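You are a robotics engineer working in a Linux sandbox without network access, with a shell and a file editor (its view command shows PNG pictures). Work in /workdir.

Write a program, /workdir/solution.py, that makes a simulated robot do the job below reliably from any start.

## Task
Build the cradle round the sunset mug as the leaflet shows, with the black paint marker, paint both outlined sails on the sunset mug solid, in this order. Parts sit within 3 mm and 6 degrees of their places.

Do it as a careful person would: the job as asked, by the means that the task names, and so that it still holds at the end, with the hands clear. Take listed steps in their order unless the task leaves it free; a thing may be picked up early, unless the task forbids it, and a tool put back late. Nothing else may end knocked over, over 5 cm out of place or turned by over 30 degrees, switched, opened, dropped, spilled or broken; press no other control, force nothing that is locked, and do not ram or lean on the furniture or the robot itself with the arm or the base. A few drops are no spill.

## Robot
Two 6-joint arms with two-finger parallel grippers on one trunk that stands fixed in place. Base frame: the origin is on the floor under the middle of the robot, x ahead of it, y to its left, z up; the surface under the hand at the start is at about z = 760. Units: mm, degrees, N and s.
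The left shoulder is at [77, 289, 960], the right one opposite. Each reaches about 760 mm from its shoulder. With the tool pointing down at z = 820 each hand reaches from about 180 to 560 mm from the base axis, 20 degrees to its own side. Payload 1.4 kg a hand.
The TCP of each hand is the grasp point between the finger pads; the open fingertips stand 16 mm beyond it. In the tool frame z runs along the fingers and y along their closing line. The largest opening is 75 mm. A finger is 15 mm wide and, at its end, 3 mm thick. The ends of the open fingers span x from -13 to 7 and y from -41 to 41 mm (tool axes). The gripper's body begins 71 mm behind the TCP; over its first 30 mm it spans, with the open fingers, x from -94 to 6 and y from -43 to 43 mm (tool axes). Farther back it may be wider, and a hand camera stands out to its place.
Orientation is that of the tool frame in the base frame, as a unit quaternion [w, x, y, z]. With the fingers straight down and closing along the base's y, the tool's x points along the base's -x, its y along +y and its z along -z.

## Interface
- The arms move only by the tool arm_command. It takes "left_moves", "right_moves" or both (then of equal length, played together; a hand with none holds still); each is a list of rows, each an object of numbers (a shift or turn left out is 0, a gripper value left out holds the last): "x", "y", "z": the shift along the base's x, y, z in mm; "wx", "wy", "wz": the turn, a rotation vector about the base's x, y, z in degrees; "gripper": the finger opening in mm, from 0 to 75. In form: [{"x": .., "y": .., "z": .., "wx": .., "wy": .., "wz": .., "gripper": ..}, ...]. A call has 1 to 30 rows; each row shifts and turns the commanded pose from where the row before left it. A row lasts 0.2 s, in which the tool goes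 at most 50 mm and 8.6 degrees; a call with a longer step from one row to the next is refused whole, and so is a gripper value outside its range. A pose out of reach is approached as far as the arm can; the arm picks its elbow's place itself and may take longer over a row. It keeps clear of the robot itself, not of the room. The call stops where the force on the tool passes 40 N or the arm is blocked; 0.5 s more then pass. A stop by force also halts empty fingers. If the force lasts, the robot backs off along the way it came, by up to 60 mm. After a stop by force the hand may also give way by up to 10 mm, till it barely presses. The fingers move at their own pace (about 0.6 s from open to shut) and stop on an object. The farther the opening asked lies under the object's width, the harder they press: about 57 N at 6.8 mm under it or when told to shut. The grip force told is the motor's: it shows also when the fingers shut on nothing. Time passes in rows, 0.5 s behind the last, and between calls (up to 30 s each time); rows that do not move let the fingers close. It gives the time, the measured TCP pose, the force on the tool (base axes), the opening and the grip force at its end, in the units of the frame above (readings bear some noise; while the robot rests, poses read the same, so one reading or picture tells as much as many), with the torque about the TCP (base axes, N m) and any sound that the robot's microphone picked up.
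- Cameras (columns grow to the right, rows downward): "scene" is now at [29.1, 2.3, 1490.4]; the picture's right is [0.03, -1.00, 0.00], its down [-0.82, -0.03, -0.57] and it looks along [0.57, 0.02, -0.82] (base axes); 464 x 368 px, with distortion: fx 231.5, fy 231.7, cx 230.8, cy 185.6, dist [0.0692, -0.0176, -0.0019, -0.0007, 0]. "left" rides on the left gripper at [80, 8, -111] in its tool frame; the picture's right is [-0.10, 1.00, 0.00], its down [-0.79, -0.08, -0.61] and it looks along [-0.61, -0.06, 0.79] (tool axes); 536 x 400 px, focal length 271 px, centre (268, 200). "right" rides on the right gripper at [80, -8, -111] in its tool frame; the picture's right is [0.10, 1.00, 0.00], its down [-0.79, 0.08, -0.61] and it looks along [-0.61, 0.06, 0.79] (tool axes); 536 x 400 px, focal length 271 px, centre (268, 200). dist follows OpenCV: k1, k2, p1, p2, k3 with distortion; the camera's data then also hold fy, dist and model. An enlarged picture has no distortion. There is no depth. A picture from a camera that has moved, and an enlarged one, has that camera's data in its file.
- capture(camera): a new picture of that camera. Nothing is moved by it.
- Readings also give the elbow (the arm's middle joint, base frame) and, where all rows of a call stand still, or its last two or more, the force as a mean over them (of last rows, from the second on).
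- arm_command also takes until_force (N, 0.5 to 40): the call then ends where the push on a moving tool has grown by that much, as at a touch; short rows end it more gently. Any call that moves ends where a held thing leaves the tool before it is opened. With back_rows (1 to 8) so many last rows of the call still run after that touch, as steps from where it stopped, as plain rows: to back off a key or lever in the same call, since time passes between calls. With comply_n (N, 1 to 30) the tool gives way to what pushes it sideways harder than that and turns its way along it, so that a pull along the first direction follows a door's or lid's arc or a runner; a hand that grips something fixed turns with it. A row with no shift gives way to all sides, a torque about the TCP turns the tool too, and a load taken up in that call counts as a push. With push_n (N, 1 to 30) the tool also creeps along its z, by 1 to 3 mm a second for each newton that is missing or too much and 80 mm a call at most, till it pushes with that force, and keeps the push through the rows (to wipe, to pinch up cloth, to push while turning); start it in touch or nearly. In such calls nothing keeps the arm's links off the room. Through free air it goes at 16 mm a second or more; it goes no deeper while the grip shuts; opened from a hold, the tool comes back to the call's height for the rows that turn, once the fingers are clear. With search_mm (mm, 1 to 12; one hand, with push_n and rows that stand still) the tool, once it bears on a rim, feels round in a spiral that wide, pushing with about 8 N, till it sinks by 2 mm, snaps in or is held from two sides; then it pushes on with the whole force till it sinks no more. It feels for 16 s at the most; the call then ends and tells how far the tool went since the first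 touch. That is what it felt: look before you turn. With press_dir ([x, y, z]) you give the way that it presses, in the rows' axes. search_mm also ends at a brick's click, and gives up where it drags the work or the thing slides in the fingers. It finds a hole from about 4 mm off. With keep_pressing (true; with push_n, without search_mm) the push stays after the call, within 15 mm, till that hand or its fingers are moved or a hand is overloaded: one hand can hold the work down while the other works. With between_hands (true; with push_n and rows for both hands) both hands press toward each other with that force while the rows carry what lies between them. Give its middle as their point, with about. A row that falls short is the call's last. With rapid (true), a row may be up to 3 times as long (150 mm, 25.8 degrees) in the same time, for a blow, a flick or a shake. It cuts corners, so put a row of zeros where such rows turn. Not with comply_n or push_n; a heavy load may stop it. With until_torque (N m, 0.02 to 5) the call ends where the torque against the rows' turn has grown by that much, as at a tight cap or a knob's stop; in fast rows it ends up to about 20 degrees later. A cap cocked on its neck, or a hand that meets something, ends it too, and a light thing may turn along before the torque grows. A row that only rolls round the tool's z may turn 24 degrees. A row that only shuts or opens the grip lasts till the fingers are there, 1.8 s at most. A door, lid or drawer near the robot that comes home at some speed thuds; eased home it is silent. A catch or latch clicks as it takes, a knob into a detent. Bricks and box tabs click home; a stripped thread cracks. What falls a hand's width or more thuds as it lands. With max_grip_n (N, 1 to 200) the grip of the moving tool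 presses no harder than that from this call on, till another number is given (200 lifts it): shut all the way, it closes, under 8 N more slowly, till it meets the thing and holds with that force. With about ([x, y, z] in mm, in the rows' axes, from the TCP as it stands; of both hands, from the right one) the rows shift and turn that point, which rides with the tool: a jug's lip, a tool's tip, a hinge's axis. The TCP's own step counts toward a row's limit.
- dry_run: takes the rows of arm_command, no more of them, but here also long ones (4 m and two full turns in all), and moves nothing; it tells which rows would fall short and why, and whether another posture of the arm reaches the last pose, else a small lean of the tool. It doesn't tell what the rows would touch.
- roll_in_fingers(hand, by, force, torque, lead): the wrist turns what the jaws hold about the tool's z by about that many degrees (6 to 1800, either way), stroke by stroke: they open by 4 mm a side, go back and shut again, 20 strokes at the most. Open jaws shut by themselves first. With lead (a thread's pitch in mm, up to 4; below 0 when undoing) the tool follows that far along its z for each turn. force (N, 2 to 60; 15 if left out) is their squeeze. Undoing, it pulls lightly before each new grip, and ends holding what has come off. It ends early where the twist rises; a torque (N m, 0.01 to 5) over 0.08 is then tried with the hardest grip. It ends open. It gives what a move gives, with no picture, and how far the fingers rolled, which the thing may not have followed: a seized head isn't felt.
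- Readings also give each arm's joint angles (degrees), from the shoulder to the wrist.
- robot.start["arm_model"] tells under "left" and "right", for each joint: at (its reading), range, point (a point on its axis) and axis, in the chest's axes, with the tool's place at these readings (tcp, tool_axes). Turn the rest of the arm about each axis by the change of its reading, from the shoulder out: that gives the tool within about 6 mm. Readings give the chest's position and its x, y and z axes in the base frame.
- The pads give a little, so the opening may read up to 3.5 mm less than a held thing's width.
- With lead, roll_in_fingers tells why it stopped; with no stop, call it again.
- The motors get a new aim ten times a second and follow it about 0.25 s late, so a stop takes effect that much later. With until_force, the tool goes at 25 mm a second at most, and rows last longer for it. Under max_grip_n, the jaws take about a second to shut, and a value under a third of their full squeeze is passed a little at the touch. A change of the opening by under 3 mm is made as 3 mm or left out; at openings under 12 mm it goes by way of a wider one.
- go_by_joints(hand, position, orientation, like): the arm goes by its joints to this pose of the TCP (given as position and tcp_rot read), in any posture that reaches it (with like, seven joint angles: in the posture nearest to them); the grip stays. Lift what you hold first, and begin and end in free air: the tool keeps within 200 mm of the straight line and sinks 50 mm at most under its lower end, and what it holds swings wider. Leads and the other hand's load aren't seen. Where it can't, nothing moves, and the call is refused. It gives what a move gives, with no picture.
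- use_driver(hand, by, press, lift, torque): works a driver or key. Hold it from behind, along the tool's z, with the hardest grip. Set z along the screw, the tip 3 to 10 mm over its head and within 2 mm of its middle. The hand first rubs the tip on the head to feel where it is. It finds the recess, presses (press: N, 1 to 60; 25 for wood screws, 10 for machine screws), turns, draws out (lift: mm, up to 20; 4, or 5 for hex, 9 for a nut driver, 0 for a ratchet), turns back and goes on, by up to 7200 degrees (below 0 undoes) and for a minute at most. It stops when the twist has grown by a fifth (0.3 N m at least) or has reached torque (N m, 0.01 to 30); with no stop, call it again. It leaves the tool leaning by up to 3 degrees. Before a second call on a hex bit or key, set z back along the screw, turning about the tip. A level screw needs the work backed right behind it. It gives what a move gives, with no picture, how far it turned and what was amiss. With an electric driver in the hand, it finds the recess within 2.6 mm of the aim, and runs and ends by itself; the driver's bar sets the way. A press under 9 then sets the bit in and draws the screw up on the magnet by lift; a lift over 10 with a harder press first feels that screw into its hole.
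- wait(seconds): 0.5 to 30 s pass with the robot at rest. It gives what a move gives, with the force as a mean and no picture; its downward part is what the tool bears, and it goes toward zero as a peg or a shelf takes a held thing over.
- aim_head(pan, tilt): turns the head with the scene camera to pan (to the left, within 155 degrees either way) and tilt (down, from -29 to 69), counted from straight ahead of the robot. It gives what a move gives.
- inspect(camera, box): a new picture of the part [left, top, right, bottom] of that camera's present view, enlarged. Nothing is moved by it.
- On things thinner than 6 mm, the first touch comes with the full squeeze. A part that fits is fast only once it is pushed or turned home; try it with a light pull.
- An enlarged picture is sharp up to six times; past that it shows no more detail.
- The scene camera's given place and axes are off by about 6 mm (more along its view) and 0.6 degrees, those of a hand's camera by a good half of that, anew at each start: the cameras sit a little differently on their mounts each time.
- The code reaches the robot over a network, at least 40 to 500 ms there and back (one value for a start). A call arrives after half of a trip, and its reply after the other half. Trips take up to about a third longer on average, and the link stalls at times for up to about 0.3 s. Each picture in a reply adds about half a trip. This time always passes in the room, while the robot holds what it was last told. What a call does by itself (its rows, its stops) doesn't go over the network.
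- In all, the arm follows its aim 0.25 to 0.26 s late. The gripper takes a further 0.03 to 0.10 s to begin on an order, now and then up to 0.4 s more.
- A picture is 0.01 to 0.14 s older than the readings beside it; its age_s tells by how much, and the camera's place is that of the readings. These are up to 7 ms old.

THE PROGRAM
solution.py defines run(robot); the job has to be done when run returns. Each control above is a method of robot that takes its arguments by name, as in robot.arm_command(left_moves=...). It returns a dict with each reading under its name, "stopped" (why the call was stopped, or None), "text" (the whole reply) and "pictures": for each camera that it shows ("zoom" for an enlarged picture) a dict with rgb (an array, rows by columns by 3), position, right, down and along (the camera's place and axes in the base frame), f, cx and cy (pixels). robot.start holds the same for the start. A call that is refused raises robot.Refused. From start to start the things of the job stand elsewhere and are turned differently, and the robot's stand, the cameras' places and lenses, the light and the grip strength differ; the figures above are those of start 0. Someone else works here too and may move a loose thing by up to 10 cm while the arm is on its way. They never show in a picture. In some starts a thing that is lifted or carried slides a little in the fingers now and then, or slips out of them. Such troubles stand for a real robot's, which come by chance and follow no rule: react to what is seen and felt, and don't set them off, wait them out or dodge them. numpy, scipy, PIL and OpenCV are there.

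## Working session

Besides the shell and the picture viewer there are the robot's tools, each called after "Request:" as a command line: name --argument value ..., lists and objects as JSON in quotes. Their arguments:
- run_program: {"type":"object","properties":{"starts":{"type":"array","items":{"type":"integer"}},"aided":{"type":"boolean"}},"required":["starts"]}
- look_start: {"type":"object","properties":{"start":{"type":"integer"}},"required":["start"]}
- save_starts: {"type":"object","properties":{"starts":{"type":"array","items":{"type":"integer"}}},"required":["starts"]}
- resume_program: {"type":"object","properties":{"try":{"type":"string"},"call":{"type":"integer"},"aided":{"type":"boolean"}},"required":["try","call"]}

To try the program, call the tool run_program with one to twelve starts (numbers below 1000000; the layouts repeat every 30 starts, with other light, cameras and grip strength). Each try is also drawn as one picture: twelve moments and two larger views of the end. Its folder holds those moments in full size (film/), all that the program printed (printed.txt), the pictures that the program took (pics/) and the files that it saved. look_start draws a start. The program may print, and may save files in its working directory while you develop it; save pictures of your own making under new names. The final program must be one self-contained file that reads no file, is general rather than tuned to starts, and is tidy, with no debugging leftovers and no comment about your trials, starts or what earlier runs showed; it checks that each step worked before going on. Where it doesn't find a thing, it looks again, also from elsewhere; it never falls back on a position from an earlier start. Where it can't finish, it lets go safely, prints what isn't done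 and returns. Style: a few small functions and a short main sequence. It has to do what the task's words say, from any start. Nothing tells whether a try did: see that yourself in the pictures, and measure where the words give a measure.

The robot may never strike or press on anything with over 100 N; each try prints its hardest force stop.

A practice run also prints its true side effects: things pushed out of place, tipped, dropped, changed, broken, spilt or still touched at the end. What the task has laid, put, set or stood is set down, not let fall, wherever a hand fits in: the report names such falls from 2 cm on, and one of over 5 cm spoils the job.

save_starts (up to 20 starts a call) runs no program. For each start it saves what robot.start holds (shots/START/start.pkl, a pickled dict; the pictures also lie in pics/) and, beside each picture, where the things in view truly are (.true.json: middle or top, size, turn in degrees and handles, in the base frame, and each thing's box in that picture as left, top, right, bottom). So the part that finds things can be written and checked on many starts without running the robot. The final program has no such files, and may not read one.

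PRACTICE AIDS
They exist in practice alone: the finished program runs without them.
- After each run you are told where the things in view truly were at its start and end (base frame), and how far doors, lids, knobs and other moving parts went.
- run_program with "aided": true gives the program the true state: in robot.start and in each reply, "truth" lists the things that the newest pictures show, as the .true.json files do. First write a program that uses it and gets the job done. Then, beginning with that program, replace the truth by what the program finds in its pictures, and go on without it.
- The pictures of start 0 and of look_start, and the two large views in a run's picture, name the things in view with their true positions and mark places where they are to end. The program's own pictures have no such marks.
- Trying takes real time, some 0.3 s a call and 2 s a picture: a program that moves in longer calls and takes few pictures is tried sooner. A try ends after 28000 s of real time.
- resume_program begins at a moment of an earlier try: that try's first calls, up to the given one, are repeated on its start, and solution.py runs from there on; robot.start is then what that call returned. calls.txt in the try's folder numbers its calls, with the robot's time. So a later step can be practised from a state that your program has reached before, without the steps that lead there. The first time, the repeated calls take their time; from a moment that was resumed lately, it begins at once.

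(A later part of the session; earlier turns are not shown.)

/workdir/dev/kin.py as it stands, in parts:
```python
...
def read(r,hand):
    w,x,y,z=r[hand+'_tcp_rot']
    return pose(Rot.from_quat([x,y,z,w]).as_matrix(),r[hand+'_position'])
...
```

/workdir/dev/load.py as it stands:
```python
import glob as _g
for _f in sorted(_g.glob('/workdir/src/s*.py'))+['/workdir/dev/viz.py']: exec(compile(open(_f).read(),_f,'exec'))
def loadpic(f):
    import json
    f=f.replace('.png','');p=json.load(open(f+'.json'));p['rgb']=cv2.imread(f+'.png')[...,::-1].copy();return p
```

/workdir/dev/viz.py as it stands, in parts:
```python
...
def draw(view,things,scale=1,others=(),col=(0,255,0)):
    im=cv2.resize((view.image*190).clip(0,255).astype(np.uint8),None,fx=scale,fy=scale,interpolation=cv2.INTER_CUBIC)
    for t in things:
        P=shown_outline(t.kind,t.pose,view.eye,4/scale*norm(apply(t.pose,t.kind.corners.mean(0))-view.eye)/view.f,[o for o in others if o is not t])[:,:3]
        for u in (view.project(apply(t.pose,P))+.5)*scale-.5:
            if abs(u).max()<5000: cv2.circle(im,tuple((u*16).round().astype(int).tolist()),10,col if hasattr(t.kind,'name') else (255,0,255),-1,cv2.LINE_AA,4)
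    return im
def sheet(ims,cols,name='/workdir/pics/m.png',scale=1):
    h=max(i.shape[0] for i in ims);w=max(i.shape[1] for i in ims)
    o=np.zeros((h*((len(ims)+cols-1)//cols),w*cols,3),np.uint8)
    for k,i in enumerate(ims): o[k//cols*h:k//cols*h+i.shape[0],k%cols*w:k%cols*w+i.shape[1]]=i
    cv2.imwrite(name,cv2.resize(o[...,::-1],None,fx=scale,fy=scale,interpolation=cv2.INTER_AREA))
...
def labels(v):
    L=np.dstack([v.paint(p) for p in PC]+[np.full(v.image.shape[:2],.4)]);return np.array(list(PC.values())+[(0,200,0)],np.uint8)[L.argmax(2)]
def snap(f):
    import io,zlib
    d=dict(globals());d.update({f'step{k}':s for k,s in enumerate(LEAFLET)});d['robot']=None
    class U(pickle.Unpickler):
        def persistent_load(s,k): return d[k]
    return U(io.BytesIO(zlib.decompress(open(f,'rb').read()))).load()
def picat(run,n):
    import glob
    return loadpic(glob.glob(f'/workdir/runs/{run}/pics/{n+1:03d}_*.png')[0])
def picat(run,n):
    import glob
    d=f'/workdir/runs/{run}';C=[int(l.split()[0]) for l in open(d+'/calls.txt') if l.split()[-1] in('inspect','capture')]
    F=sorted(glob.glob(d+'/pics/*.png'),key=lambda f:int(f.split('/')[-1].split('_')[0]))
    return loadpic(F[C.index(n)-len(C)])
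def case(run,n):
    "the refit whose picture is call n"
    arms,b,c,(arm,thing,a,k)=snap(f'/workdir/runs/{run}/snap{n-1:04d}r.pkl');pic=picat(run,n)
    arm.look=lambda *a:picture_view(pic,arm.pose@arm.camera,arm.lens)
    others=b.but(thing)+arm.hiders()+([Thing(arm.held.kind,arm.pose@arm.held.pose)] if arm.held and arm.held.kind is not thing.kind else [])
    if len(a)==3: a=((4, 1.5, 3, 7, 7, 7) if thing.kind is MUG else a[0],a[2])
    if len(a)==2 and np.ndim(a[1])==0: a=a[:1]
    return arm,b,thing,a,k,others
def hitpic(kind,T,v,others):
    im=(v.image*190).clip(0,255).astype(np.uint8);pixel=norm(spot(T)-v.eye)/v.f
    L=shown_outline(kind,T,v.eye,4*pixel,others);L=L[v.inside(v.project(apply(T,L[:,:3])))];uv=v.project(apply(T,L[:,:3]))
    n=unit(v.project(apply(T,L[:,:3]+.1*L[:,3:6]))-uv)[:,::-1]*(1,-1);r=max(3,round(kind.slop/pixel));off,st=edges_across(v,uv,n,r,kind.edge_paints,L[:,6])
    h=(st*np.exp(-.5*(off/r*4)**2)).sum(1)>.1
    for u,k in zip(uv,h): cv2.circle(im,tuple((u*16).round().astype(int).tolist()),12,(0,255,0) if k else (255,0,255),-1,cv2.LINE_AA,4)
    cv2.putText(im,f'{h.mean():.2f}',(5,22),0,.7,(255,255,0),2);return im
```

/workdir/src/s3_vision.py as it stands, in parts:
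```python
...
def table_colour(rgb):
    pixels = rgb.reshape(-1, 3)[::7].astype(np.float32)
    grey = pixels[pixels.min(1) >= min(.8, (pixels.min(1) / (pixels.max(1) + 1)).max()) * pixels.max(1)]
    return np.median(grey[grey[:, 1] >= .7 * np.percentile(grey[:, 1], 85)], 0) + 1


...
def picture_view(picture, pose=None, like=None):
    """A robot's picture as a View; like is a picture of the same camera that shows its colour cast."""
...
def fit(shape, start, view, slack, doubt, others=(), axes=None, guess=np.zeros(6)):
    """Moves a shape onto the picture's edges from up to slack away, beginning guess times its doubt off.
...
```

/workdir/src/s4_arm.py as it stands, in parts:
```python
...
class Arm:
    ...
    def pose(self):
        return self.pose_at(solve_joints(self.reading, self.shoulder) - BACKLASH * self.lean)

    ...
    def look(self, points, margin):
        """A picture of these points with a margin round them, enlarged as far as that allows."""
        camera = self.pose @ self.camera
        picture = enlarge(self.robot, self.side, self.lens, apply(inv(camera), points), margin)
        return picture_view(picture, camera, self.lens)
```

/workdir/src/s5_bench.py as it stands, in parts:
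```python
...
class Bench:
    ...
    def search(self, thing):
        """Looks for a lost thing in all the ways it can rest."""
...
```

```bash
cd /workdir && cat > dev/c <<'E'
#!/bin/bash
# c run from to [pattern]
awk -v a=$2 -v b=$3 '$1>=a && $1<=b' /workdir/runs/$1*/log.txt | grep -E "${4:-.}" | sed -E 's/ [0-9]+s +/ /; s/\.([] ])/\1/g; s/ +/ /g; s/ q \[.*//; s/ cost / /; s/final //; s/SETBACK the/!!/; s/stopped in row//; s/\.([0-9])[0-9] /.\1 /2' | cut -c1-${5:-105}
E
chmod +x dev/c; dev/c 027_start2 0 25; echo; dev/c 027_start0 200 600 'PICK|SETB|sits|SOUND|grasped|push|insert [0-3] '
```

```text
10 survey lost: [] base [617.3 -271.4 0 ]
13 examined base [0 0 0 0 0 0] off [-2.1 -11.9 -0.5] zero [-0.4 0.2 0.2 1.7 0.5 2.4]
17 !! cradle base is not where it was
25 survey lost: [] base [617.3 -271.4 0 ]

202 insert 0 off [0.6 1.8 10.2 0.6 -0.6 -0.2] trim [-0.9 -0.4 0 0 0 0.2]
205 insert 1 off [-1.4 -0.4 3.1 0.5 -0.2 0 ] trim [0 -0.2 0 0 0 0.1]
212 sits [-0.9 0.3 0.7 -0.8 0.9 0.5]
222 PICK mug right 7.02 w 9 True [591.3 -190.1 801.9] tilt 41.5 at [80 10 -5]
230 grasped 7.50 [-2.2 2.2 5.2 -0 -0 0.2]
241 insert 0 off [2.5 2.8 -0.4 -0.2 -0.3 -0.4] trim [-0.9 -2.1 0 0 0 -0.2]
244 insert 1 off [2 -2.3 -0.4 -0.8 -0.3 -0.7] trim [-2.1 -1.5 0 0 0 -0.1]
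247 insert 2 off [1.1 -1.8 -0.3 -1.5 -0.4 -1 ] trim [-2.6 -1.4 0 0 0 -0.1]
250 insert 3 off [0.2 -1.1 -0.9 -0.9 -0.2 -0.7] trim [-2.3 -1 0 0 0 0 ]
260 sits [-0 0.4 0.9 -0.3 2 -0.4]
272 sits [0.2 0.2 1.3 -0.2 1.8 -0.3]
275 PICK peg right 8.21 w 14 True [438.2 -22.3 802.1] tilt 9.3 at [1 -3 28]
288 !! fingers missed the stop peg
300 sits [-0.1 0.2 0.9 -0.2 1.7 -0.1]
303 PICK peg right 8.21 w 14 True [438 -22.2 802 ] tilt 9.7 at [-3 -1 28]
313 !! fingers missed the stop peg
325 sits [-0.4 0.2 1 -0.2 1.5 -0.2]
328 PICK peg right 8.17 w 14 True [438.2 -22.2 802 ] tilt 9.6 at [-4 0 28]
333 grasped 12.50 [0.5 0.6 -2.7 1 1 -0.6]
341 insert 0 off [4.8 6.8 0 1.6 -2.4 0.6] trim [-3.2 -3.2 0 0 0 -0.5]
351 !! stop peg is not seen where it should be
363 sits [-0.3 -2.5 0.9 0.2 1 -0.7]
371 push 1.30 -2.1 [-4.5 1.7 -5.5 1.9 1.7 -0.6]
374 push 1.56 -2.0 [-4.5 1.9 -5.6 2 1.7 -0.6]
377 push 1.81 -1.4 [-4.4 2.7 -5.5 2 1.7 -0.6]
380 push 1.98 -1.0 [-4.3 3.1 -5.5 2 1.7 -0.6]
383 push 2.13 -0.9 [-4.2 3.1 -5.5 2.1 1.8 -0.6]
386 push 2.28 -0.8 [-4.3 3.2 -5.6 2.1 1.6 -0.6]
389 push 2.43 -0.2 [-4.2 3.8 -5.5 2 1.6 -0.6]
395 sits [-0.3 -0.7 0.9 0.5 0.9 -0.5]
399 PICK peg right 15.26 w 14 False [379.3 -202.9 781.6] tilt 39.9 at [-3 10 -29]
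410 !! fingers missed the stop peg
425 sits [-0.4 -0.5 0.9 0.4 0.9 -0.4]
427 PICK peg right 8.12 w 14 True [437 22.4 802.1] tilt 12.2 at [0 4 28]
436 grasped 12.50 [-1.1 0.1 0.4 0.2 1.4 -0.7]
445 insert 0 off [-0.2 2.2 7.6 0.6 -0.9 0.2] trim [0.2 -1.6 0 0 0 -0.1]
447 insert 1 off [1.8 1.9 7.9 0.7 -1.5 0.1] trim [-1.4 -3 0 0 0 -0.2]
449 insert 2 off [1.5 1.3 8 1 -1.5 0.1] trim [-2.4 -3.9 0 0 0 -0.3]
451 insert 3 off [0.4 0.4 7.8 1.1 -1.7 -0.1] trim [-2.8 -4.1 0 0 0 -0.2]
475 !! stop peg does not go into its seat
496 sits [-0.1 -3.9 1 0.3 1.1 -0.7]
504 push 1.40 -3.4 [-2.8 0.7 -0.9 1 1.5 -0.8]
507 push 1.80 -3.1 [-2.9 1.2 -1.1 1.1 1.5 -0.9]
510 push 2.18 -2.1 [-2.9 2.3 -1 1.3 1.5 -0.9]
513 push 2.44 -1.8 [-2.8 2.7 -1 1.4 1.5 -0.8]
516 push 2.67 -1.3 [-2.9 3.1 -1 1.4 1.3 -0.8]
519 push 2.83 0.3 [-3 4.5 -0.5 1.6 1.4 -0.7]
525 sits [-0.2 0.2 1 0.4 0.9 -0.9]
527 PICK peg right 8.41 w 14 True [282.8 -23.1 792 ] tilt 10.5 at [3 -2 28]
530 !! stop peg is not seen where it should be
542 sits [-0.2 0.2 1 0.4 0.9 -0.8]
544 PICK peg right 8.43 w 14 True [282.7 -23.2 792 ] tilt 10.4 at [-4 0 28]
547 !! stop peg is not seen where it should be
559 sits [-0.3 0.3 0.9 0.4 0.8 -0.9]
561 PICK peg right 8.51 w 14 True [282.8 -23.2 792 ] tilt 10.3 at [2 -3 28]
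564 !! stop peg is not seen where it should be
```

```bash
cd /workdir && dev/c 027_start7 0 410 'SETB|PICK mug|SOUND|push|insert|refit mug|drag' 90; dev/c 027_start7 45 62 miss;  dev/c 027_start5 300 345 'PICK|SETB|refit|grasped|exam'
```

```text
55 drag [-17.1 -4.6 0 ] [0 0 0] [20.4 4.7 0.2 0.8 -3.3 -1 ] 9.10
56 drag [-10.7 -1.8 0 ] [-2.1 -0.6 0 ] [13.4 1.8 -0.6 0.6 -2.1 -1.1] 9.10
76 !! right arm stopped:  1 (right hand): the force on the tool passed its limit at 40 N (
77 !! right arm stopped:  10 (right hand): the held thing left the tool; the commanded pos
94 drag [-12.9 21.8 0 ] [0 0 0] [14.1 -24.3 -7.3 -4.4 -2.6 -2.1] 42.60
95 drag [1.3 1.7 0 ] [-1.5 2.6 0 ] [-1.3 -2.5 -7.5 -1.4 0.1 -0.2] 42.60
96 drag [-1.9 -8.3 0 ] [-1.5 2.6 0 ] [2 9 -9.8 1.5 -0.2 -0.7] 42.60
150 insert 0 off [1.1 2.5 8.6 -0.6 -0.5 0 ] trim [-0.5 -1 0 0 0 -0.1]
153 insert 1 off [0.6 0.2 8 -0.2 -0.7 0.1] trim [-1.1 -1.2 0 0 0 -0 ]
156 insert 2 off [-0.8 -0.1 7.2 0.8 0.2 -0.4] trim [-0.4 -0.7 0 0 0 -0 ]
159 insert 3 off [-0.4 0.1 6.8 -0.4 -0.1 -0.1] trim [-0.3 -0.6 0 0 0 -0.1]
162 insert 4 off [-0.3 -0.9 3.2 -0.4 -0.2 -0.4] trim [-0.1 -0.3 0 0 0 0.1]
219 insert 0 off [-1.3 2.7 7.2 -0.8 0 -0.2] trim [1.3 -1.1 0 0 0 0.2]
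222 insert 1 off [-0.7 0.2 3.2 0.3 -0 0.1] trim [1.8 -2 0 0 0 0 ]
255 insert 0 off [0.2 2.3 9.8 0.6 -0.1 -0 ] trim [1.1 -1.5 0 0 0 0.2]
258 insert 1 off [-0.5 -0.5 9.9 0.6 -0 0.3] trim [1.5 -1.2 0 0 0 0.1]
261 insert 2 off [-0.1 -0.4 10.1 0.3 0.3 -0.1] trim [1.4 -1 0 0 0 0.3]
264 insert 3 off [3.9 3.2 7.6 0.7 0.1 0.3] trim [1.7 -1.5 0 0 0 0.2]
267 insert 4 off [-4.2 -3.5 9.3 0.3 0.2 0.2] trim [1.2 -1.2 0 0 0 0.1]
270 insert 5 off [-0.4 0.7 9.9 0.2 0.1 0 ] trim [2.1 -1 0 0 0 0.2]
273 insert 6 off [4.4 1.6 7.6 0.5 0.1 0.2] trim [1.2 -0.7 0 0 0 0.2]
276 insert 7 off [-3.6 -1.7 8.8 0.6 0.2 0 ] trim [1.4 -1 0 0 0 0.2]
279 insert 8 off [-4.2 -0.8 4.6 -5.3 2.8 -0 ] trim [3.5 -0.8 0 0 0 0.2]
296 PICK mug left 18.52 w 9 False [633.3 -31.7 801 ] tilt 20.7 at [70 10 -27]
300 refit mug 0.73 443 [1.7 0.3 0.3 0.5 -0.7 0.3]
309 refit mug 0.72 410 [15.4 -1.2 -26.8 15.9 7 14.1]
310 !! left arm stopped:  8 (left hand): the held thing left the tool; the commanded pose 
321 PICK mug left 19.08 w 9 False [661.9 -29.9 801 ] tilt 25.5 at [76 10 -19]
325 refit mug 0.73 476 [1.7 0.4 -0 0.6 -0.3 0 ]
332 refit mug 0.77 408 [9 0.7 -15.5 12.2 0.3 7.6]
336 refit mug 0.89 462 [-1.3 0.4 -0.2 -0.2 0.2 1.6]
352 PICK mug right 3.90 w 9 True [330.3 258 801.4] tilt 25.6 at [77 11 -19]
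356 refit mug 0.82 451 [-4.8 -3.7 -3 -0.6 -0.5 -0.3]
362 refit mug 0.78 426 [-4.4 6.1 -15.9 -7.9 14.5 7.9]
367 refit mug 0.77 462 [-0.5 1.3 -4 1.8 3.1 0.6]
370 refit mug 0.71 465 [0 0.2 -1.9 -0.3 -0.5 -0.2]
370 insert 0 off [7.5 2.9 5.3 0 -2.2 0.1] trim [-3.2 -2.4 0 0 0 -0.2]
371 !! right arm stopped:  7 (right hand): the held thing left the tool; the commanded pos
381 !! vee block is not where it was
389 SETBACK no cradle base in sight
396 SETBACK no cradle base in sight
403 SETBACK no cradle base in sight
53 miss [-0.6 0.1 1.3] over 0.00 F [-12.8, -0.7, 0.0]
306 examined peg [0.1 0.1 0 0.6 0.9 -94.3] off [-11.3 -3.9 -1.9] zero [-0.1 0.6 -1.1 -0.1 0.5 1.3]
306 PICK peg right 0.36 w 14 True [335.1 2.6 792 ] tilt 0.9 at [0 0 29]
309 !! stop peg is not seen where it should be
309 refit peg 0.37 235 [-1.2 0.2 -2.1 -0.2 0.7 0.4]
320 examined peg [0.1 0 0 -0.4 1.9 -123.8] off [-11.5 -3.8 -2.1] zero [-0.1 0.6 -1.1 -0.1 0.5 1.3]
320 PICK peg right 0.36 w 14 True [335 2.6 792 ] tilt 0.9 at [0 0 29]
323 !! stop peg is not seen where it should be
323 refit peg 0.40 238 [-2.1 -0.1 -1.8 -0.5 0.7 0.1]
334 examined peg [0.1 0 0 0.1 -0.5 25.3] off [-11.3 -3.6 -2.4] zero [-0.1 0.6 -1.1 -0.1 0.5 1.3]
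334 PICK peg right 0.36 w 14 True [335.1 2.6 792 ] tilt 1.0 at [0 0 29]
337 !! stop peg is not seen where it should be
337 refit peg 0.42 230 [-1.6 0.2 -1.9 -0.5 0.7 -0.3]
```

```bash
cd /workdir/dev && dev=.; ./c 027_start0 275 288 'miss|refit';  ./c 027_start0 329 341 'miss|refit'; ./c 027_start7 70 77 'miss|grasp'; cat > t32.py <<'E'
exec(open('load.py').read())
ims=[]
for run,n in (('027_start5',309),('027_start0',530)):
    arm,b,t,a,k,o=case(run,n);v=arm.look();ims+=[picat(run,n)['rgb'],hitpic(t.kind,fit(t.kind,t.pose,v,6,a[0],o)[0],v,o),labels(v)]
arms,b,c,(arm,t)=snap('../runs/027_start2/snap0017e.pkl');p=picat('027_start2',17);v=picture_view(p,arm.pose@arm.camera,arm.lens)
ims+=[p['rgb'],draw(v,[t]),labels(v)];print(table_colour(arm.lens['rgb']),table_colour(p['rgb']))
ims+=[pickle.load(open(f'../shots/{s}/start.pkl','rb'))['pictures']['right']['rgb'] for s in (5,0,2)]
sheet([ims[k] for k in (0,1,2,9,3,4,5,10,6,7,8,11)],4,scale=.7)
E
python3 t32.py
```

```text
278 refit peg 0.89 211 [-0.3 -1.2 -2.3 -1.9 -1.6 3 ]
279 miss [4.7 -5.2 78.3] over 0.00 F [-0.3, 0.9, -2.0]
281 miss [4.5 -4.3 52.9] over 0.00 F [3.7, 1.4, 0.5]
282 miss [4.5 -5.4 73.1] over 0.00 F [-11.3, -4.2, -2.1]
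284 miss [5.9 -5.6 47.3] over 0.00 F [3.3, 1.9, 1.4]
288 !! fingers missed the stop peg
331 refit peg 0.94 201 [-0.5 -2.2 -3.1 -2.6 -1.1 -0.4]
332 miss [0.3 0.7 -2.6] over 0.00 F [0.6, -0.6, 1.9]
335 refit peg 0.81 126 [0.9 -0.8 -3.6 2.7 1.2 -0.2]
338 refit base 0.83 66 [-0.5 2.3 1.4 -0.4 0 0.2]
339 refit peg 0.58 71 [0.2 7 -0.7 12.2 -0 0.3]
341 refit base 0.92 122 [-0.4 -0.9 0.1 -0.5 -0 0.2]
73 miss [3.1 -0.2 4.4] over 0.00 F [-0.5, -0.3, 2.4]
74 miss [-2.2 0.7 -0.2] over 0.00 F [-8.0, -1.2, 1.2]
75 miss [0.1 0.5 -0.2] over 0.00 F [-8.1, -0.1, 1.9]
[256. 253. 239.] [237. 206. 192.]
```

View /workdir/pics/m.png

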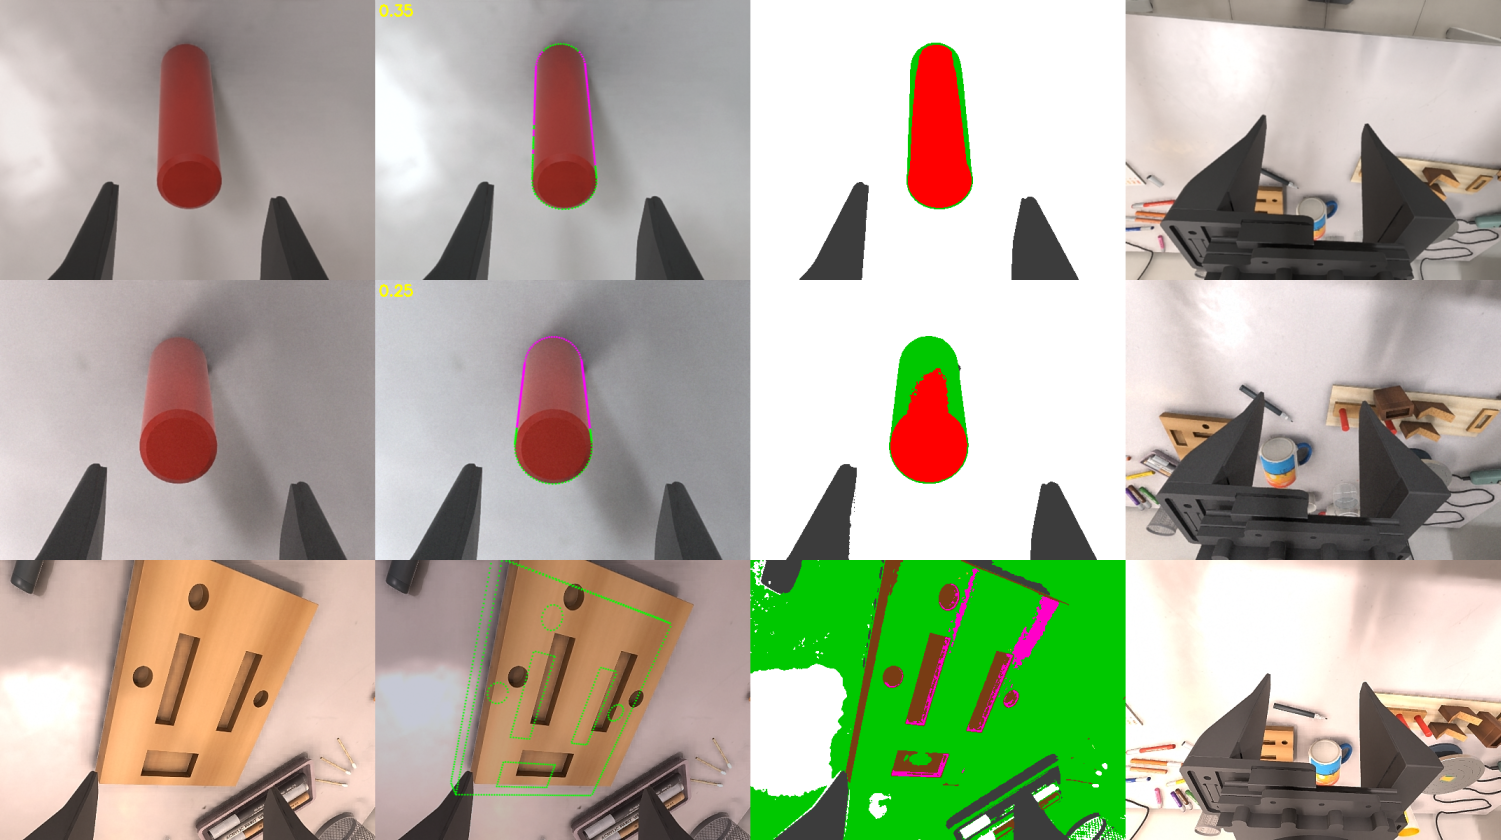

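```bash
cd /workdir/dev && cat > t33.py <<'E'
import glob,sys,re
for f in sorted(sum((glob.glob(f'../runs/{r}*/log.txt') for r in sys.argv[1:]),[])):
    L=open(f).read().split('\n')
    for i,l in enumerate(L):
        if 'PICK mug' in l:
            o=f[8:-8]+' '+l.split()[0]+' '+l.split()[4][0]+' '+re.search(r'tilt.*? q',l).group()[:-2];g=0
            for m in L[i+1:]:
                if 'survey' in m or 'sits' in m: break
                if 'grasped' in m: g=1;o+=' W'+m.split()[3]+' dz'+m.split('[')[1].split()[2]
                if g and g<3 and 'refit mug' in m: g+=1;o+=' R'+str([round(float(x)) for x in m.split('[')[1].strip(' ]').split()[2:]])
                if 'left the tool' in m and 'STOPPED' in m: o+=' LOST'
            if g: print(o)
E
python3 t33.py 024 026 027; grep -h "PICK peg" ../runs/027_start0/log.txt | sed 's/.* q / /' | head -4; sed -n '277,287p' ../runs/027_start0/calls.txt | tr '\n' ';'; ./v 4 0.7 27/0:335,339,438,443 27/0:232 27/7:309,332,370
```

```text
024_start0 211 r tilt 41.90 W7.90 dz4.6 R[1, -1, 0, 1] R[-4, -1, 6, -1] LOST
024_start1 276 r tilt 49.38 W7.70 dz5. R[-5, 2, 0, -1] R[0, 0, 2, 0]
026_start0 260 r tilt 41.88 W7.50 dz5.9 R[-3, 8, 2, -5]
026_start1 355 r tilt 48.10 W7.70 dz5.8 R[-2, 6, 0, 0] R[-1, 0, 1, 0]
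026_start3 275 l tilt 19.62 W9.20 dz3. R[2, -2, 3, 7] R[-3, -4, -3, 7] LOST
026_start3 308 r tilt 30.43 W8.40 dz3.6 R[-3, -3, -3, 5] R[0, 0, 0, 0]
026_start9 269 l tilt 33.99 W8.10 dz4.7 R[-3, 2, 1, 1] R[-1, 0, -1, 0]
026_start9 316 l tilt 21.17 W9.20 dz0.7 R[2, 0, 0, 0] R[1, -2, -2, 1]
026_start9 345 r tilt 21.36 W10.00 dz1.4 R[-9, -4, -9, 5] R[0, 0, 0, 1]
027_start0 222 r tilt 41.55 at [80. 10. -5.] W7.50 dz5.2 R[-13, 9, 2, -6] R[-11, 0, 7, 0]
027_start7 296 l tilt 20.72 at [70. 10. -27.] W8.00 dz4.8 R[-27, 16, 7, 14] LOST
027_start7 321 l tilt 25.52 at [76. 10. -19.] W9.10 dz4.3 R[-16, 12, 0, 8] R[0, 0, 0, 2]
027_start7 352 r tilt 25.68 at [77. 11. -19.] W9.10 dz3.9 R[-16, -8, 14, 8] R[-4, 2, 3, 1] LOST
 [26. 49. 69. 63. 1. 77.] put [332. -329. 801.]
 [26. 53. 64. 64. 11. 85.] put [389.8 -241.1 801. ]
 [26. 54. 64. 65. 12. 86.] put [389.8 -241. 801. ]
 [26. 51. 68. 61. 12. 91.] put [389.8 -241. 801. ]
277 647.9 s arm_command;278 648.3 s inspect;279 649.5 s arm_command;280 650.6 s arm_command;281 653.8 s arm_command;282 654.8 s arm_command;283 655.8 s arm_command;284 659.0 s arm_command;285 660.0 s arm_command;286 661.5 s arm_command;287 662.5 s arm_command;
```

```bash
cd /workdir && wc src/*.py && ls dev runs
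```

```text
   84   321  2180 src/s1_geom.py
  227  1764 12241 src/s2_shapes.py
  191  1311 10083 src/s3_vision.py
  184  1135  9244 src/s4_arm.py
  146   998  7937 src/s5_bench.py
  169  1170  9449 src/s6_plan.py
  355  2194 16683 src/s7_skills.py
   44   155  1399 src/s9_main.py
 1400  9048 69216 total
dev:
arm.py
c
cache
e1.py
e_mug.py
e_paint.py
e_survey.py
ed.py
ex.py
ex2.py
hook.py
kin.py
l
load.py
mk.py
models.py
mont.py
shapefit.py
sys1.pkl
t1.py
t10.py
t11.py
t12.py
t13.py
t14.py
t15.py
t16.py
t17.py
t18.py
t19.py
t2.py
t20.py
t21.py
t22.py
t23.py
t24.py
t25.py
t26.py
t27.py
t28.py
t29.py
t3.py
t30.py
t31.py
t32.py
t33.py
t4.py
t5.py
t6.py
t7.py
t8.py
t9.py
v
vis.py
viz.py
x_cal.py
x_mug.py

runs:
002_start1
004_start1
005_start0
006_start0
007_start0
008_start1
009_start1
010_start0
011_start0
012_start5
013_start0
014_start0
015_start0
016_start0
017_start0
018_start0
018_start1
018_start2
018_start20
018_start23
018_start29
018_start3
018_start4
018_start5
018_start6
018_start7
018_start9
019_start5
020_start0
021_start0
022_start0
022_start3
022_start9
023_start0
024_start0
024_start1
025_start1
026_start0
026_start1
026_start3
026_start9
027_start0
027_start2
027_start5
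027_start7
```

```bash
cd /workdir && cat src/s1_geom.py src/s2_shapes.py
```

```text
"""Builds the mug cradle as its leaflet shows, then paints the mug's two sails solid.

Things are found by fitting their shapes to pictures: roughly in the head camera, exactly in the
camera of the hand that works on them. Lengths are in mm, angles in degrees, poses 4 x 4 matrices.
"""
from collections import namedtuple
from contextlib import suppress
from itertools import product

import cv2
import numpy as np
from numpy.linalg import inv, norm
from scipy.spatial import ConvexHull
from scipy.spatial.transform import Rotation

TABLE = 760.0
SIDE = {"left": 1, "right": -1}
X, Y, Z = np.eye(3)
SIGHT = np.array([-.58, 0, .81])  # from a hand's camera to its TCP, in the tool's axes


class Setback(Exception):
    """A step did not work out; it may after a fresh look."""


# ---------------------------------------------------------------- poses

def shift(*p):
    T = np.eye(4)
    T[:3, 3] = np.ravel(p)
    return T


def turn(axes, *angles):
    """Turns about the moving axes, one after the other."""
    T = np.eye(4)
    for axis, angle in zip(axes, np.radians(angles)):
        i, j = {"x": (1, 2), "y": (2, 0), "z": (0, 1)}[axis]
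        c, s = np.cos(angle), np.sin(angle)
        T[:, [i, j]] = T[:, [i, j]] @ ((c, -s), (s, c))
    return T


def frame(y, z, origin=(0, 0, 0)):
    T = shift(origin)
    T[:3, :3] = np.c_[np.cross(y, z), y, z]
    return T


def spot(T):
    return T[..., :3, 3]


def moved_to(T, p):
    return shift(p - spot(T)) @ T


def apply(T, points):
    return np.asarray(points, float) @ T[:3, :3].T + T[:3, 3]


def unit(v):
    return v / np.maximum(norm(v, axis=-1, keepdims=True), 1e-9)


def gap(A, B):
    """The shift and rotation vector that take pose B to pose A."""
    return np.r_[spot(A) - spot(B), Rotation.from_matrix(A[:3, :3] @ B[:3, :3].T).as_rotvec(degrees=True)]


def nudge(T, step):
    out = shift(spot(T) + step[:3])
    out[:3, :3] = Rotation.from_rotvec(step[3:], degrees=True).as_matrix() @ T[:3, :3]
    return out


def between(A, B, count):
    return [nudge(A, gap(B, A) * k / count) for k in range(1, count + 1)]


def yaws(step):
    return np.array([turn("z", a) for a in np.arange(0, 360, step)])


# ---------------------------------------------------------------- shapes

Solid = namedtuple("Solid", "corners planes paint")
HANDLE = [50 * X + r * turn("y", np.clip(105 - 15 * k, -95, 95))[:3, 0] for k, r in
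          enumerate((30.8, 31.5, 33.1, 33.5, 33, 31.8, 30.3, 29.1, 29, 29.8, 31.4, 33.3, 34.5, 34.2, 33.6))]


def ring(r, at, n=24):
    a = np.arange(n) * 2 * np.pi / n
    return np.c_[r * np.cos(a), r * np.sin(a), 0 * a] + at


def rect(w, h, at, r=0):
    corners = np.array([(1, 1, 0), (-1, 1, 0), (-1, -1, 0), (1, -1, 0)]) * (w / 2 - r, h / 2 - r, 0) + at
    return np.vstack([np.roll(ring(r, c, 12), -3 * k, 0)[:4] for k, c in enumerate(corners)]) if r else corners


def block(w, h, z0, z1, x=0, y=0):
    return [rect(w, h, (x, y, z)) for z in (z0, z1)]


def cushion(w, h, z0, z1, r):
    arc = [(r - r * np.cos(a), r * np.sin(a) + .05) for a in np.radians([0, 30, 60, 90])]
    levels = [(z0 + d, k) for d, k in arc] + [(z1 - d, k) for d, k in arc[::-1]]
    return [rect(w - 2 * (r - k), h - 2 * (r - k), (0, 0, z), k) for z, k in levels]


def lathe(profile, n=24):
    return [ring(r, (0, 0, z), n) for r, z in profile]


def solids_of(loft, paint):
    """A loft (a stack of outlines) as convex pieces; paint is one for all, or one for each piece."""
    hulls = [ConvexHull(np.vstack(pair)) for pair in zip(loft, loft[1:])]
    if isinstance(paint, str):
        whole = ConvexHull(np.vstack(loft))
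        hulls = [whole] if whole.volume < 1.001 * sum(h.volume for h in hulls) else hulls
        paint = [paint] * len(hulls)
    return [Solid(h.points[h.vertices], np.unique(h.equations.round(4), axis=0), p.split()[0]) for h, p in zip(hulls, paint)]


def edges_of(loft):
    """Rows of: both ends, the normals of the faces to the right and left, and whether the edge is sharp."""
    a = np.array(loft, float)
    b = np.roll(a, -1, 1)
    walls = unit(np.cross(b[1:] - a[:-1], a[1:] - b[:-1]))
    first, last = (unit(np.cross(a[k], b[k]).sum(0)) + 0 * a[:1] for k in (0, -1))
    faces = np.vstack([-first, walls, last])
    rows = np.vstack([np.dstack(e).reshape(-1, 12) for e in
                      ((a, b, faces[:-1], faces[1:]), (a[:-1], a[1:], walls, np.roll(walls, 1, 1)))])
    return np.c_[rows, (rows[:, 6:9] * rows[:, 9:]).sum(1) < .6]


def border(line, normals, *paints):
    """A line on a surface as edges, with the paints to its right."""
    normals = (normals + 0 * line)[1:]
    return np.c_[line[:-1], line[1:], normals, normals, np.ones(len(normals))], paints


def hole(rim, paint):
    return border(np.vstack([rim, rim[0]]), Z, paint)


def along_edges(edges, step):
    """Evenly spaced points on edges, with their directions and their edges' last columns."""
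    run = edges[:, 3:6] - edges[:, :3]
    ends = np.cumsum(norm(run, axis=1))
    at = np.arange(step / 2, ends[-1], step)
    i = np.searchsorted(ends, at)
    return np.c_[edges[i, 3:6] - unit(run[i]) * (ends[i] - at)[:, None], unit(run[i]), edges[i, -1]]


class Shape:
    """Painted lofts, and borders that show on their faces."""

    def __init__(self, lofts, borders=()):
        self.solids = [s for loft, paint in lofts for s in solids_of(loft, paint)]
        self.paints = sorted({s.paint for s in self.solids})
        groups = [(edges_of(loft), " ".join(np.unique(paint)).split()) for loft, paint in lofts] + list(borders)
        self.edges = np.vstack([np.c_[edges, np.full(len(edges), k)] for k, (edges, _) in enumerate(groups)])
        self.edge_paints = [paints for _, paints in groups]
        self.corners = np.vstack([s.corners for s in self.solids])
        self.low, self.high = self.corners.min(0), self.corners.max(0)
        self.radius = norm(self.corners, axis=1).max()
        self.slop = 2 if "blue" in self.paints else .8

    def distance(self, points, enough=30):
        """How far the points lie outside, up to enough."""
        out = np.full(len(points), float(enough))
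        near = np.flatnonzero(((points > self.low - enough) & (points < self.high + enough)).all(1))
        for part, solid in product(np.array_split(near, 1 + len(near) // 20000), self.solids):
            out[part] = np.minimum(out[part], (points[part] @ solid.planes[:, :3].T + solid.planes[:, 3]).max(1))
        return out

    def skin(self, step):
        """Points on the edges and faces, about step apart."""
        points = [self.corners, along_edges(self.edges, step / 2)[:, :3]]
        blend = np.array([w for w in product(range(13), repeat=3) if sum(w) == 12]) / 12
        points += [(blend @ s.corners[ConvexHull(s.corners).simplices]).reshape(-1, 3) for s in self.solids]
        points = np.vstack(points)
        return points[np.unique(np.floor(points / step), axis=0, return_index=True)[1]]

    def hides(self, eye, points, margin):
        hidden = np.zeros(len(points), bool)
        for solid in self.solids:
            rate = (points - eye) @ solid.planes[:, :3].T + 1e-9
            at = (margin - solid.planes @ np.r_[eye, 1]) / rate
            hidden |= np.where(rate < 0, at, 0).max(1) < np.where(rate > 0, at, 1).min(1)
        return hidden

    def outline(self, eye, step):
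        """Points on the edges that show from eye, each with a face in view to the right of its direction."""
        sight = eye - self.edges[:, :3]
        right, left = ((unit(sight) * self.edges[:, k:k + 3]).sum(1) for k in (6, 9))
        edges = self.edges.copy()
        edges[left > right, :6] = np.roll(edges[left > right, :6], 3, 1)
        outline = along_edges(edges[(right * left < 0) | (right * edges[:, 12] > 0)], step)
        return outline[~self.hides(eye, outline[:, :3], -.15)]


def pinches(axis, width, points, depths=(5, 9, 12.5), angles=range(0, 360, 10)):
    """Tool poses that close along axis on these points, each with its width and a cost for being shallow."""
    axis = unit(np.array(axis, float))
    ahead = -Z if abs(axis[2]) < .01 else -Y
    return [(frame(sign * axis, ahead, p) @ turn("y", a) @ shift(0, 0, -depth), width, (depth / 12) ** 4)
            for sign, p, depth, a in product((1, -1), points, depths, angles)]


class Kind(Shape):
    """A shape with the ways it rests, the turns that leave it unchanged and the ways to hold it."""

    def __init__(self, name, lofts, borders=(), rests=((0, 0),), twins=yaws(360), grips=(), weight=0.):
        super().__init__(lofts, borders)
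        self.name, self.twins, self.weight = name, np.array(twins), weight
        self.rests = [turn("xyz", *angles) for angles in rests]
        self.grips, self.widths, self.grip_costs = (np.array([g[k] for g in grips]) for k in range(3))
        self.points = self.skin(6 + self.radius / 10)


def mug_lofts():
    foot = [(34.7 + 6.3 * np.sin(a), -41.2 - 6.3 * np.cos(a)) for a in np.radians([0, 30, 60, 90])]
    body = lathe(foot + [(41, -5), (41, 30), (41, 45.7), (40.4, 47.1), (39, 47.7)], 48)
    handle = [at + ring(1, 0, 12)[:, :2] @ (3.8 * unit(at - 50 * X), 6.6 * Y) for at in HANDLE]
    return [(body, ["white"] * 3 + ["blue", "sunset", "red", "blue", "blue"]), (handle, "blue")]


def mug_borders():
    """The foot ring, the lip, and the print's lower end, horizon and side."""
    out, around = (np.array([turn("z", a)[:3, 0] for a in np.linspace(end, 360 - end, 40)]) for end in (50, 0))
    return [border(35.8 * around - 47.5 * Z, -Z, "pale"), border(32.2 * around[::-1] - 47.5 * Z, -Z, "pale"),
            border(41 * around[::-1] + 45.7 * Z, around[::-1], "blue"),
            border(39 * out[::-1] - 45.7 * Z, unit(out[::-1] - Z), "blue"), border(41 * out[:22] - 7.8 * Z, out[:22], "blue"),
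            border(41 * out[0] + np.outer((-41, 45.7), Z), out[0], "blue", "sunset", "red", "amber")]


def handle_pinches():
    return [grip for k in (4, 5, 6, 7) for grip in
            pinches(np.cross(Y, HANDLE[k + 1] - HANDLE[k - 1]), 9, [HANDLE[k]], [11], range(-55, 56, 5))]


def vee_lofts():
    def slab(low, high):
        return [[(x, -8, low(z)), (x, 8, low(z)), (x, 8, high(z)), (x, -8, high(z))] for x, z in ((-33, 22), (0, 0), (33, 22))]
    return [(slab(lambda z: -22, lambda z: z - 2.2), "brown"), (slab(lambda z: z - 2.2, lambda z: z), "amber brown")]


BASE = Kind("cradle base", [(block(146, 170, 4, 22), "amber")],
            [hole(rim + 22 * Z, "amber") for rim in
             (rect(17.6, 67.6, (-29, 7, 0)), rect(17.6, 67.6, (31, 7, 0)), rect(51.6, 25.6, (-12, -63, 0)),
              ring(7.8, (-56.8, 7, 0)), ring(7.8, (56.8, 7, 0)), ring(7.8, (-31, 64, 0)))],
            grips=pinches(Y, 9.2, [(-12, -80.4, 21)], [12], range(-40, 41, 10)) + pinches(X, 42.4, [(1, 3, 18.5)], [12], (-20, 0, 20)))
PAD_SOCKET = -153
BOARD = Kind("ware board", [(block(350, 100, 0, 10), "pale"), (block(120, 30, 9, 20, 105), "amber"),
                            (block(31, 60, 9, 20, PAD_SOCKET), "amber")])
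MUG = Kind("sunset mug", mug_lofts(), mug_borders(), rests=[(90, 0, -26), (-90, 0, 26)], grips=handle_pinches(), weight=3.3)
PEG = Kind("stop peg", [(lathe([(6, -32), (7, -31), (7, 31), (6, 32)]), "red")], rests=[(0, 0), (90, 0)],
           twins=[turn("x", flip) @ T for flip in (0, 180) for T in yaws(15)],
           grips=[(T @ shift(-aside * X), width, cost + aside / 3) for aside in (0, 2.5)
                  for T, width, cost in pinches(Y, 14, [(0, 0, 23)], (6, 12.5)) if T[1, 1] > 0 and abs(T[2, :3] @ SIGHT) < .95])
VEE = Kind("vee block", vee_lofts(), rests=[(0, 0), (90, 0), (0, 90), (180, 0)], twins=yaws(180),
           grips=pinches(X, 66, [(0, 0, 9)]) + pinches(Y, 16, [(0, 0, -6), (21, 0, 4)]))
REST = Kind("hand rest", [(block(24, 50, -33, 33), "brown")], [hole(rect(15.6, 37.6, (0, 0, 33)), "brown")],
            rests=[(0, 0), (90, 0), (0, 90), (180, 0)], twins=yaws(180), weight=.5,
            grips=[g for axis, width in ((X, 24), (Y, 50)) for g in pinches(axis, width, [(0, 0, 21), (0, 0, -15)])])
PAD = Kind("cork pad", [(cushion(26, 54, -1, 11, 3), "amber"), (block(14, 36, -11, 0), "amber")],
           rests=[(0, 0), (0, 49), (0, 90), (180, 0)], twins=yaws(180),
           grips=pinches(Y, 54, [(0, 0, 5)]) + pinches(X, 26, [(0, 0, 5)]) + pinches(Z, 22, [(0, 0, 0)]))
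MARKER = Kind("black paint marker",
              [(lathe([(5, -62), (6, -61), (6, 30.3)], 16), "black"),
               (lathe([(4.6, 29), (4.6, 41.5), (3.8, 41.8), (3.8, 47), (2.6, 47.3), (2.1, 57.4)], 16), "white"),
               (lathe([(1.5, 56.4), (1.5, 59), (1, 61.2), (.4, 62)], 16), "black")],
              rests=[(0, 90)], twins=yaws(180), grips=pinches(Y, 12, [(0, 0, 8)], [11], range(0, 360, 5)))

# Each part's place on its host, how deep it sinks in, the side to come from and how far off it may end.
Step = namedtuple("Step", "kind host place depth away play", defaults=[4.5])
LEAFLET = [Step(VEE, BASE, shift(31, 7, 35) @ turn("z", 90), 9, (0, 0, 0)),
           Step(VEE, BASE, shift(-29, 7, 35) @ turn("z", 90), 9, (0, 0, 0)),
           Step(PEG, BASE, shift(-31, 64, 45), 9, (0, 10, 0)),
           Step(MUG, BASE, frame(Z, X, (0, 7, 84)), 0, (0, 0, 25), 9),
           Step(PEG, BASE, shift(56.8, 7, 45), 9, (30, 0, 0)),
           Step(PEG, BASE, shift(-56.8, 7, 45), 9, (-30, 0, 0)),
           Step(REST, BASE, shift(-12, -63, 46) @ turn("z", 90), 9, (0, -15, 0)),
           Step(PAD, REST, shift(0, 0, 35), 9, (0, -15, 0))]

FINGER = [rect(x1 - x0, thick, ((x0 + x1) / 2, thick / 2, z)) for z, x0, x1, thick in
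          ((-71, -94, 8, 22), (-50, -94, 8, 22), (-34, -53, 7.5, 16), (-12, -32, 7, 7.5), (16, -6, 6.5, 2.8))]
WRIST = Shape([(loft, "black") for loft in (block(104, 96, -110, -62, -44), block(60, 60, -240, -110, -44),
                                            block(90, 30, -135, -119, 30), block(40, 46, -143, -103, 88))])
PLATE = Shape([(block(380, 900, 785, 878), "black")])


def fingers(opening, levels=FINGER):
    right = [level + (0, opening / 2, 0) for level in levels]
    return Shape([(right, "black"), ([level[::-1] * (1, -1, 1) for level in right], "black")])


class Thing:
    """A shape somewhere; seat is the leaflet's step in which it was seen to sit."""

    def __init__(self, kind, pose, lost=False):
        self.kind, self.pose, self.lost, self.seat = kind, pose, lost, None

    @property
    def corners(self):
        return apply(self.pose, self.kind.corners)
```

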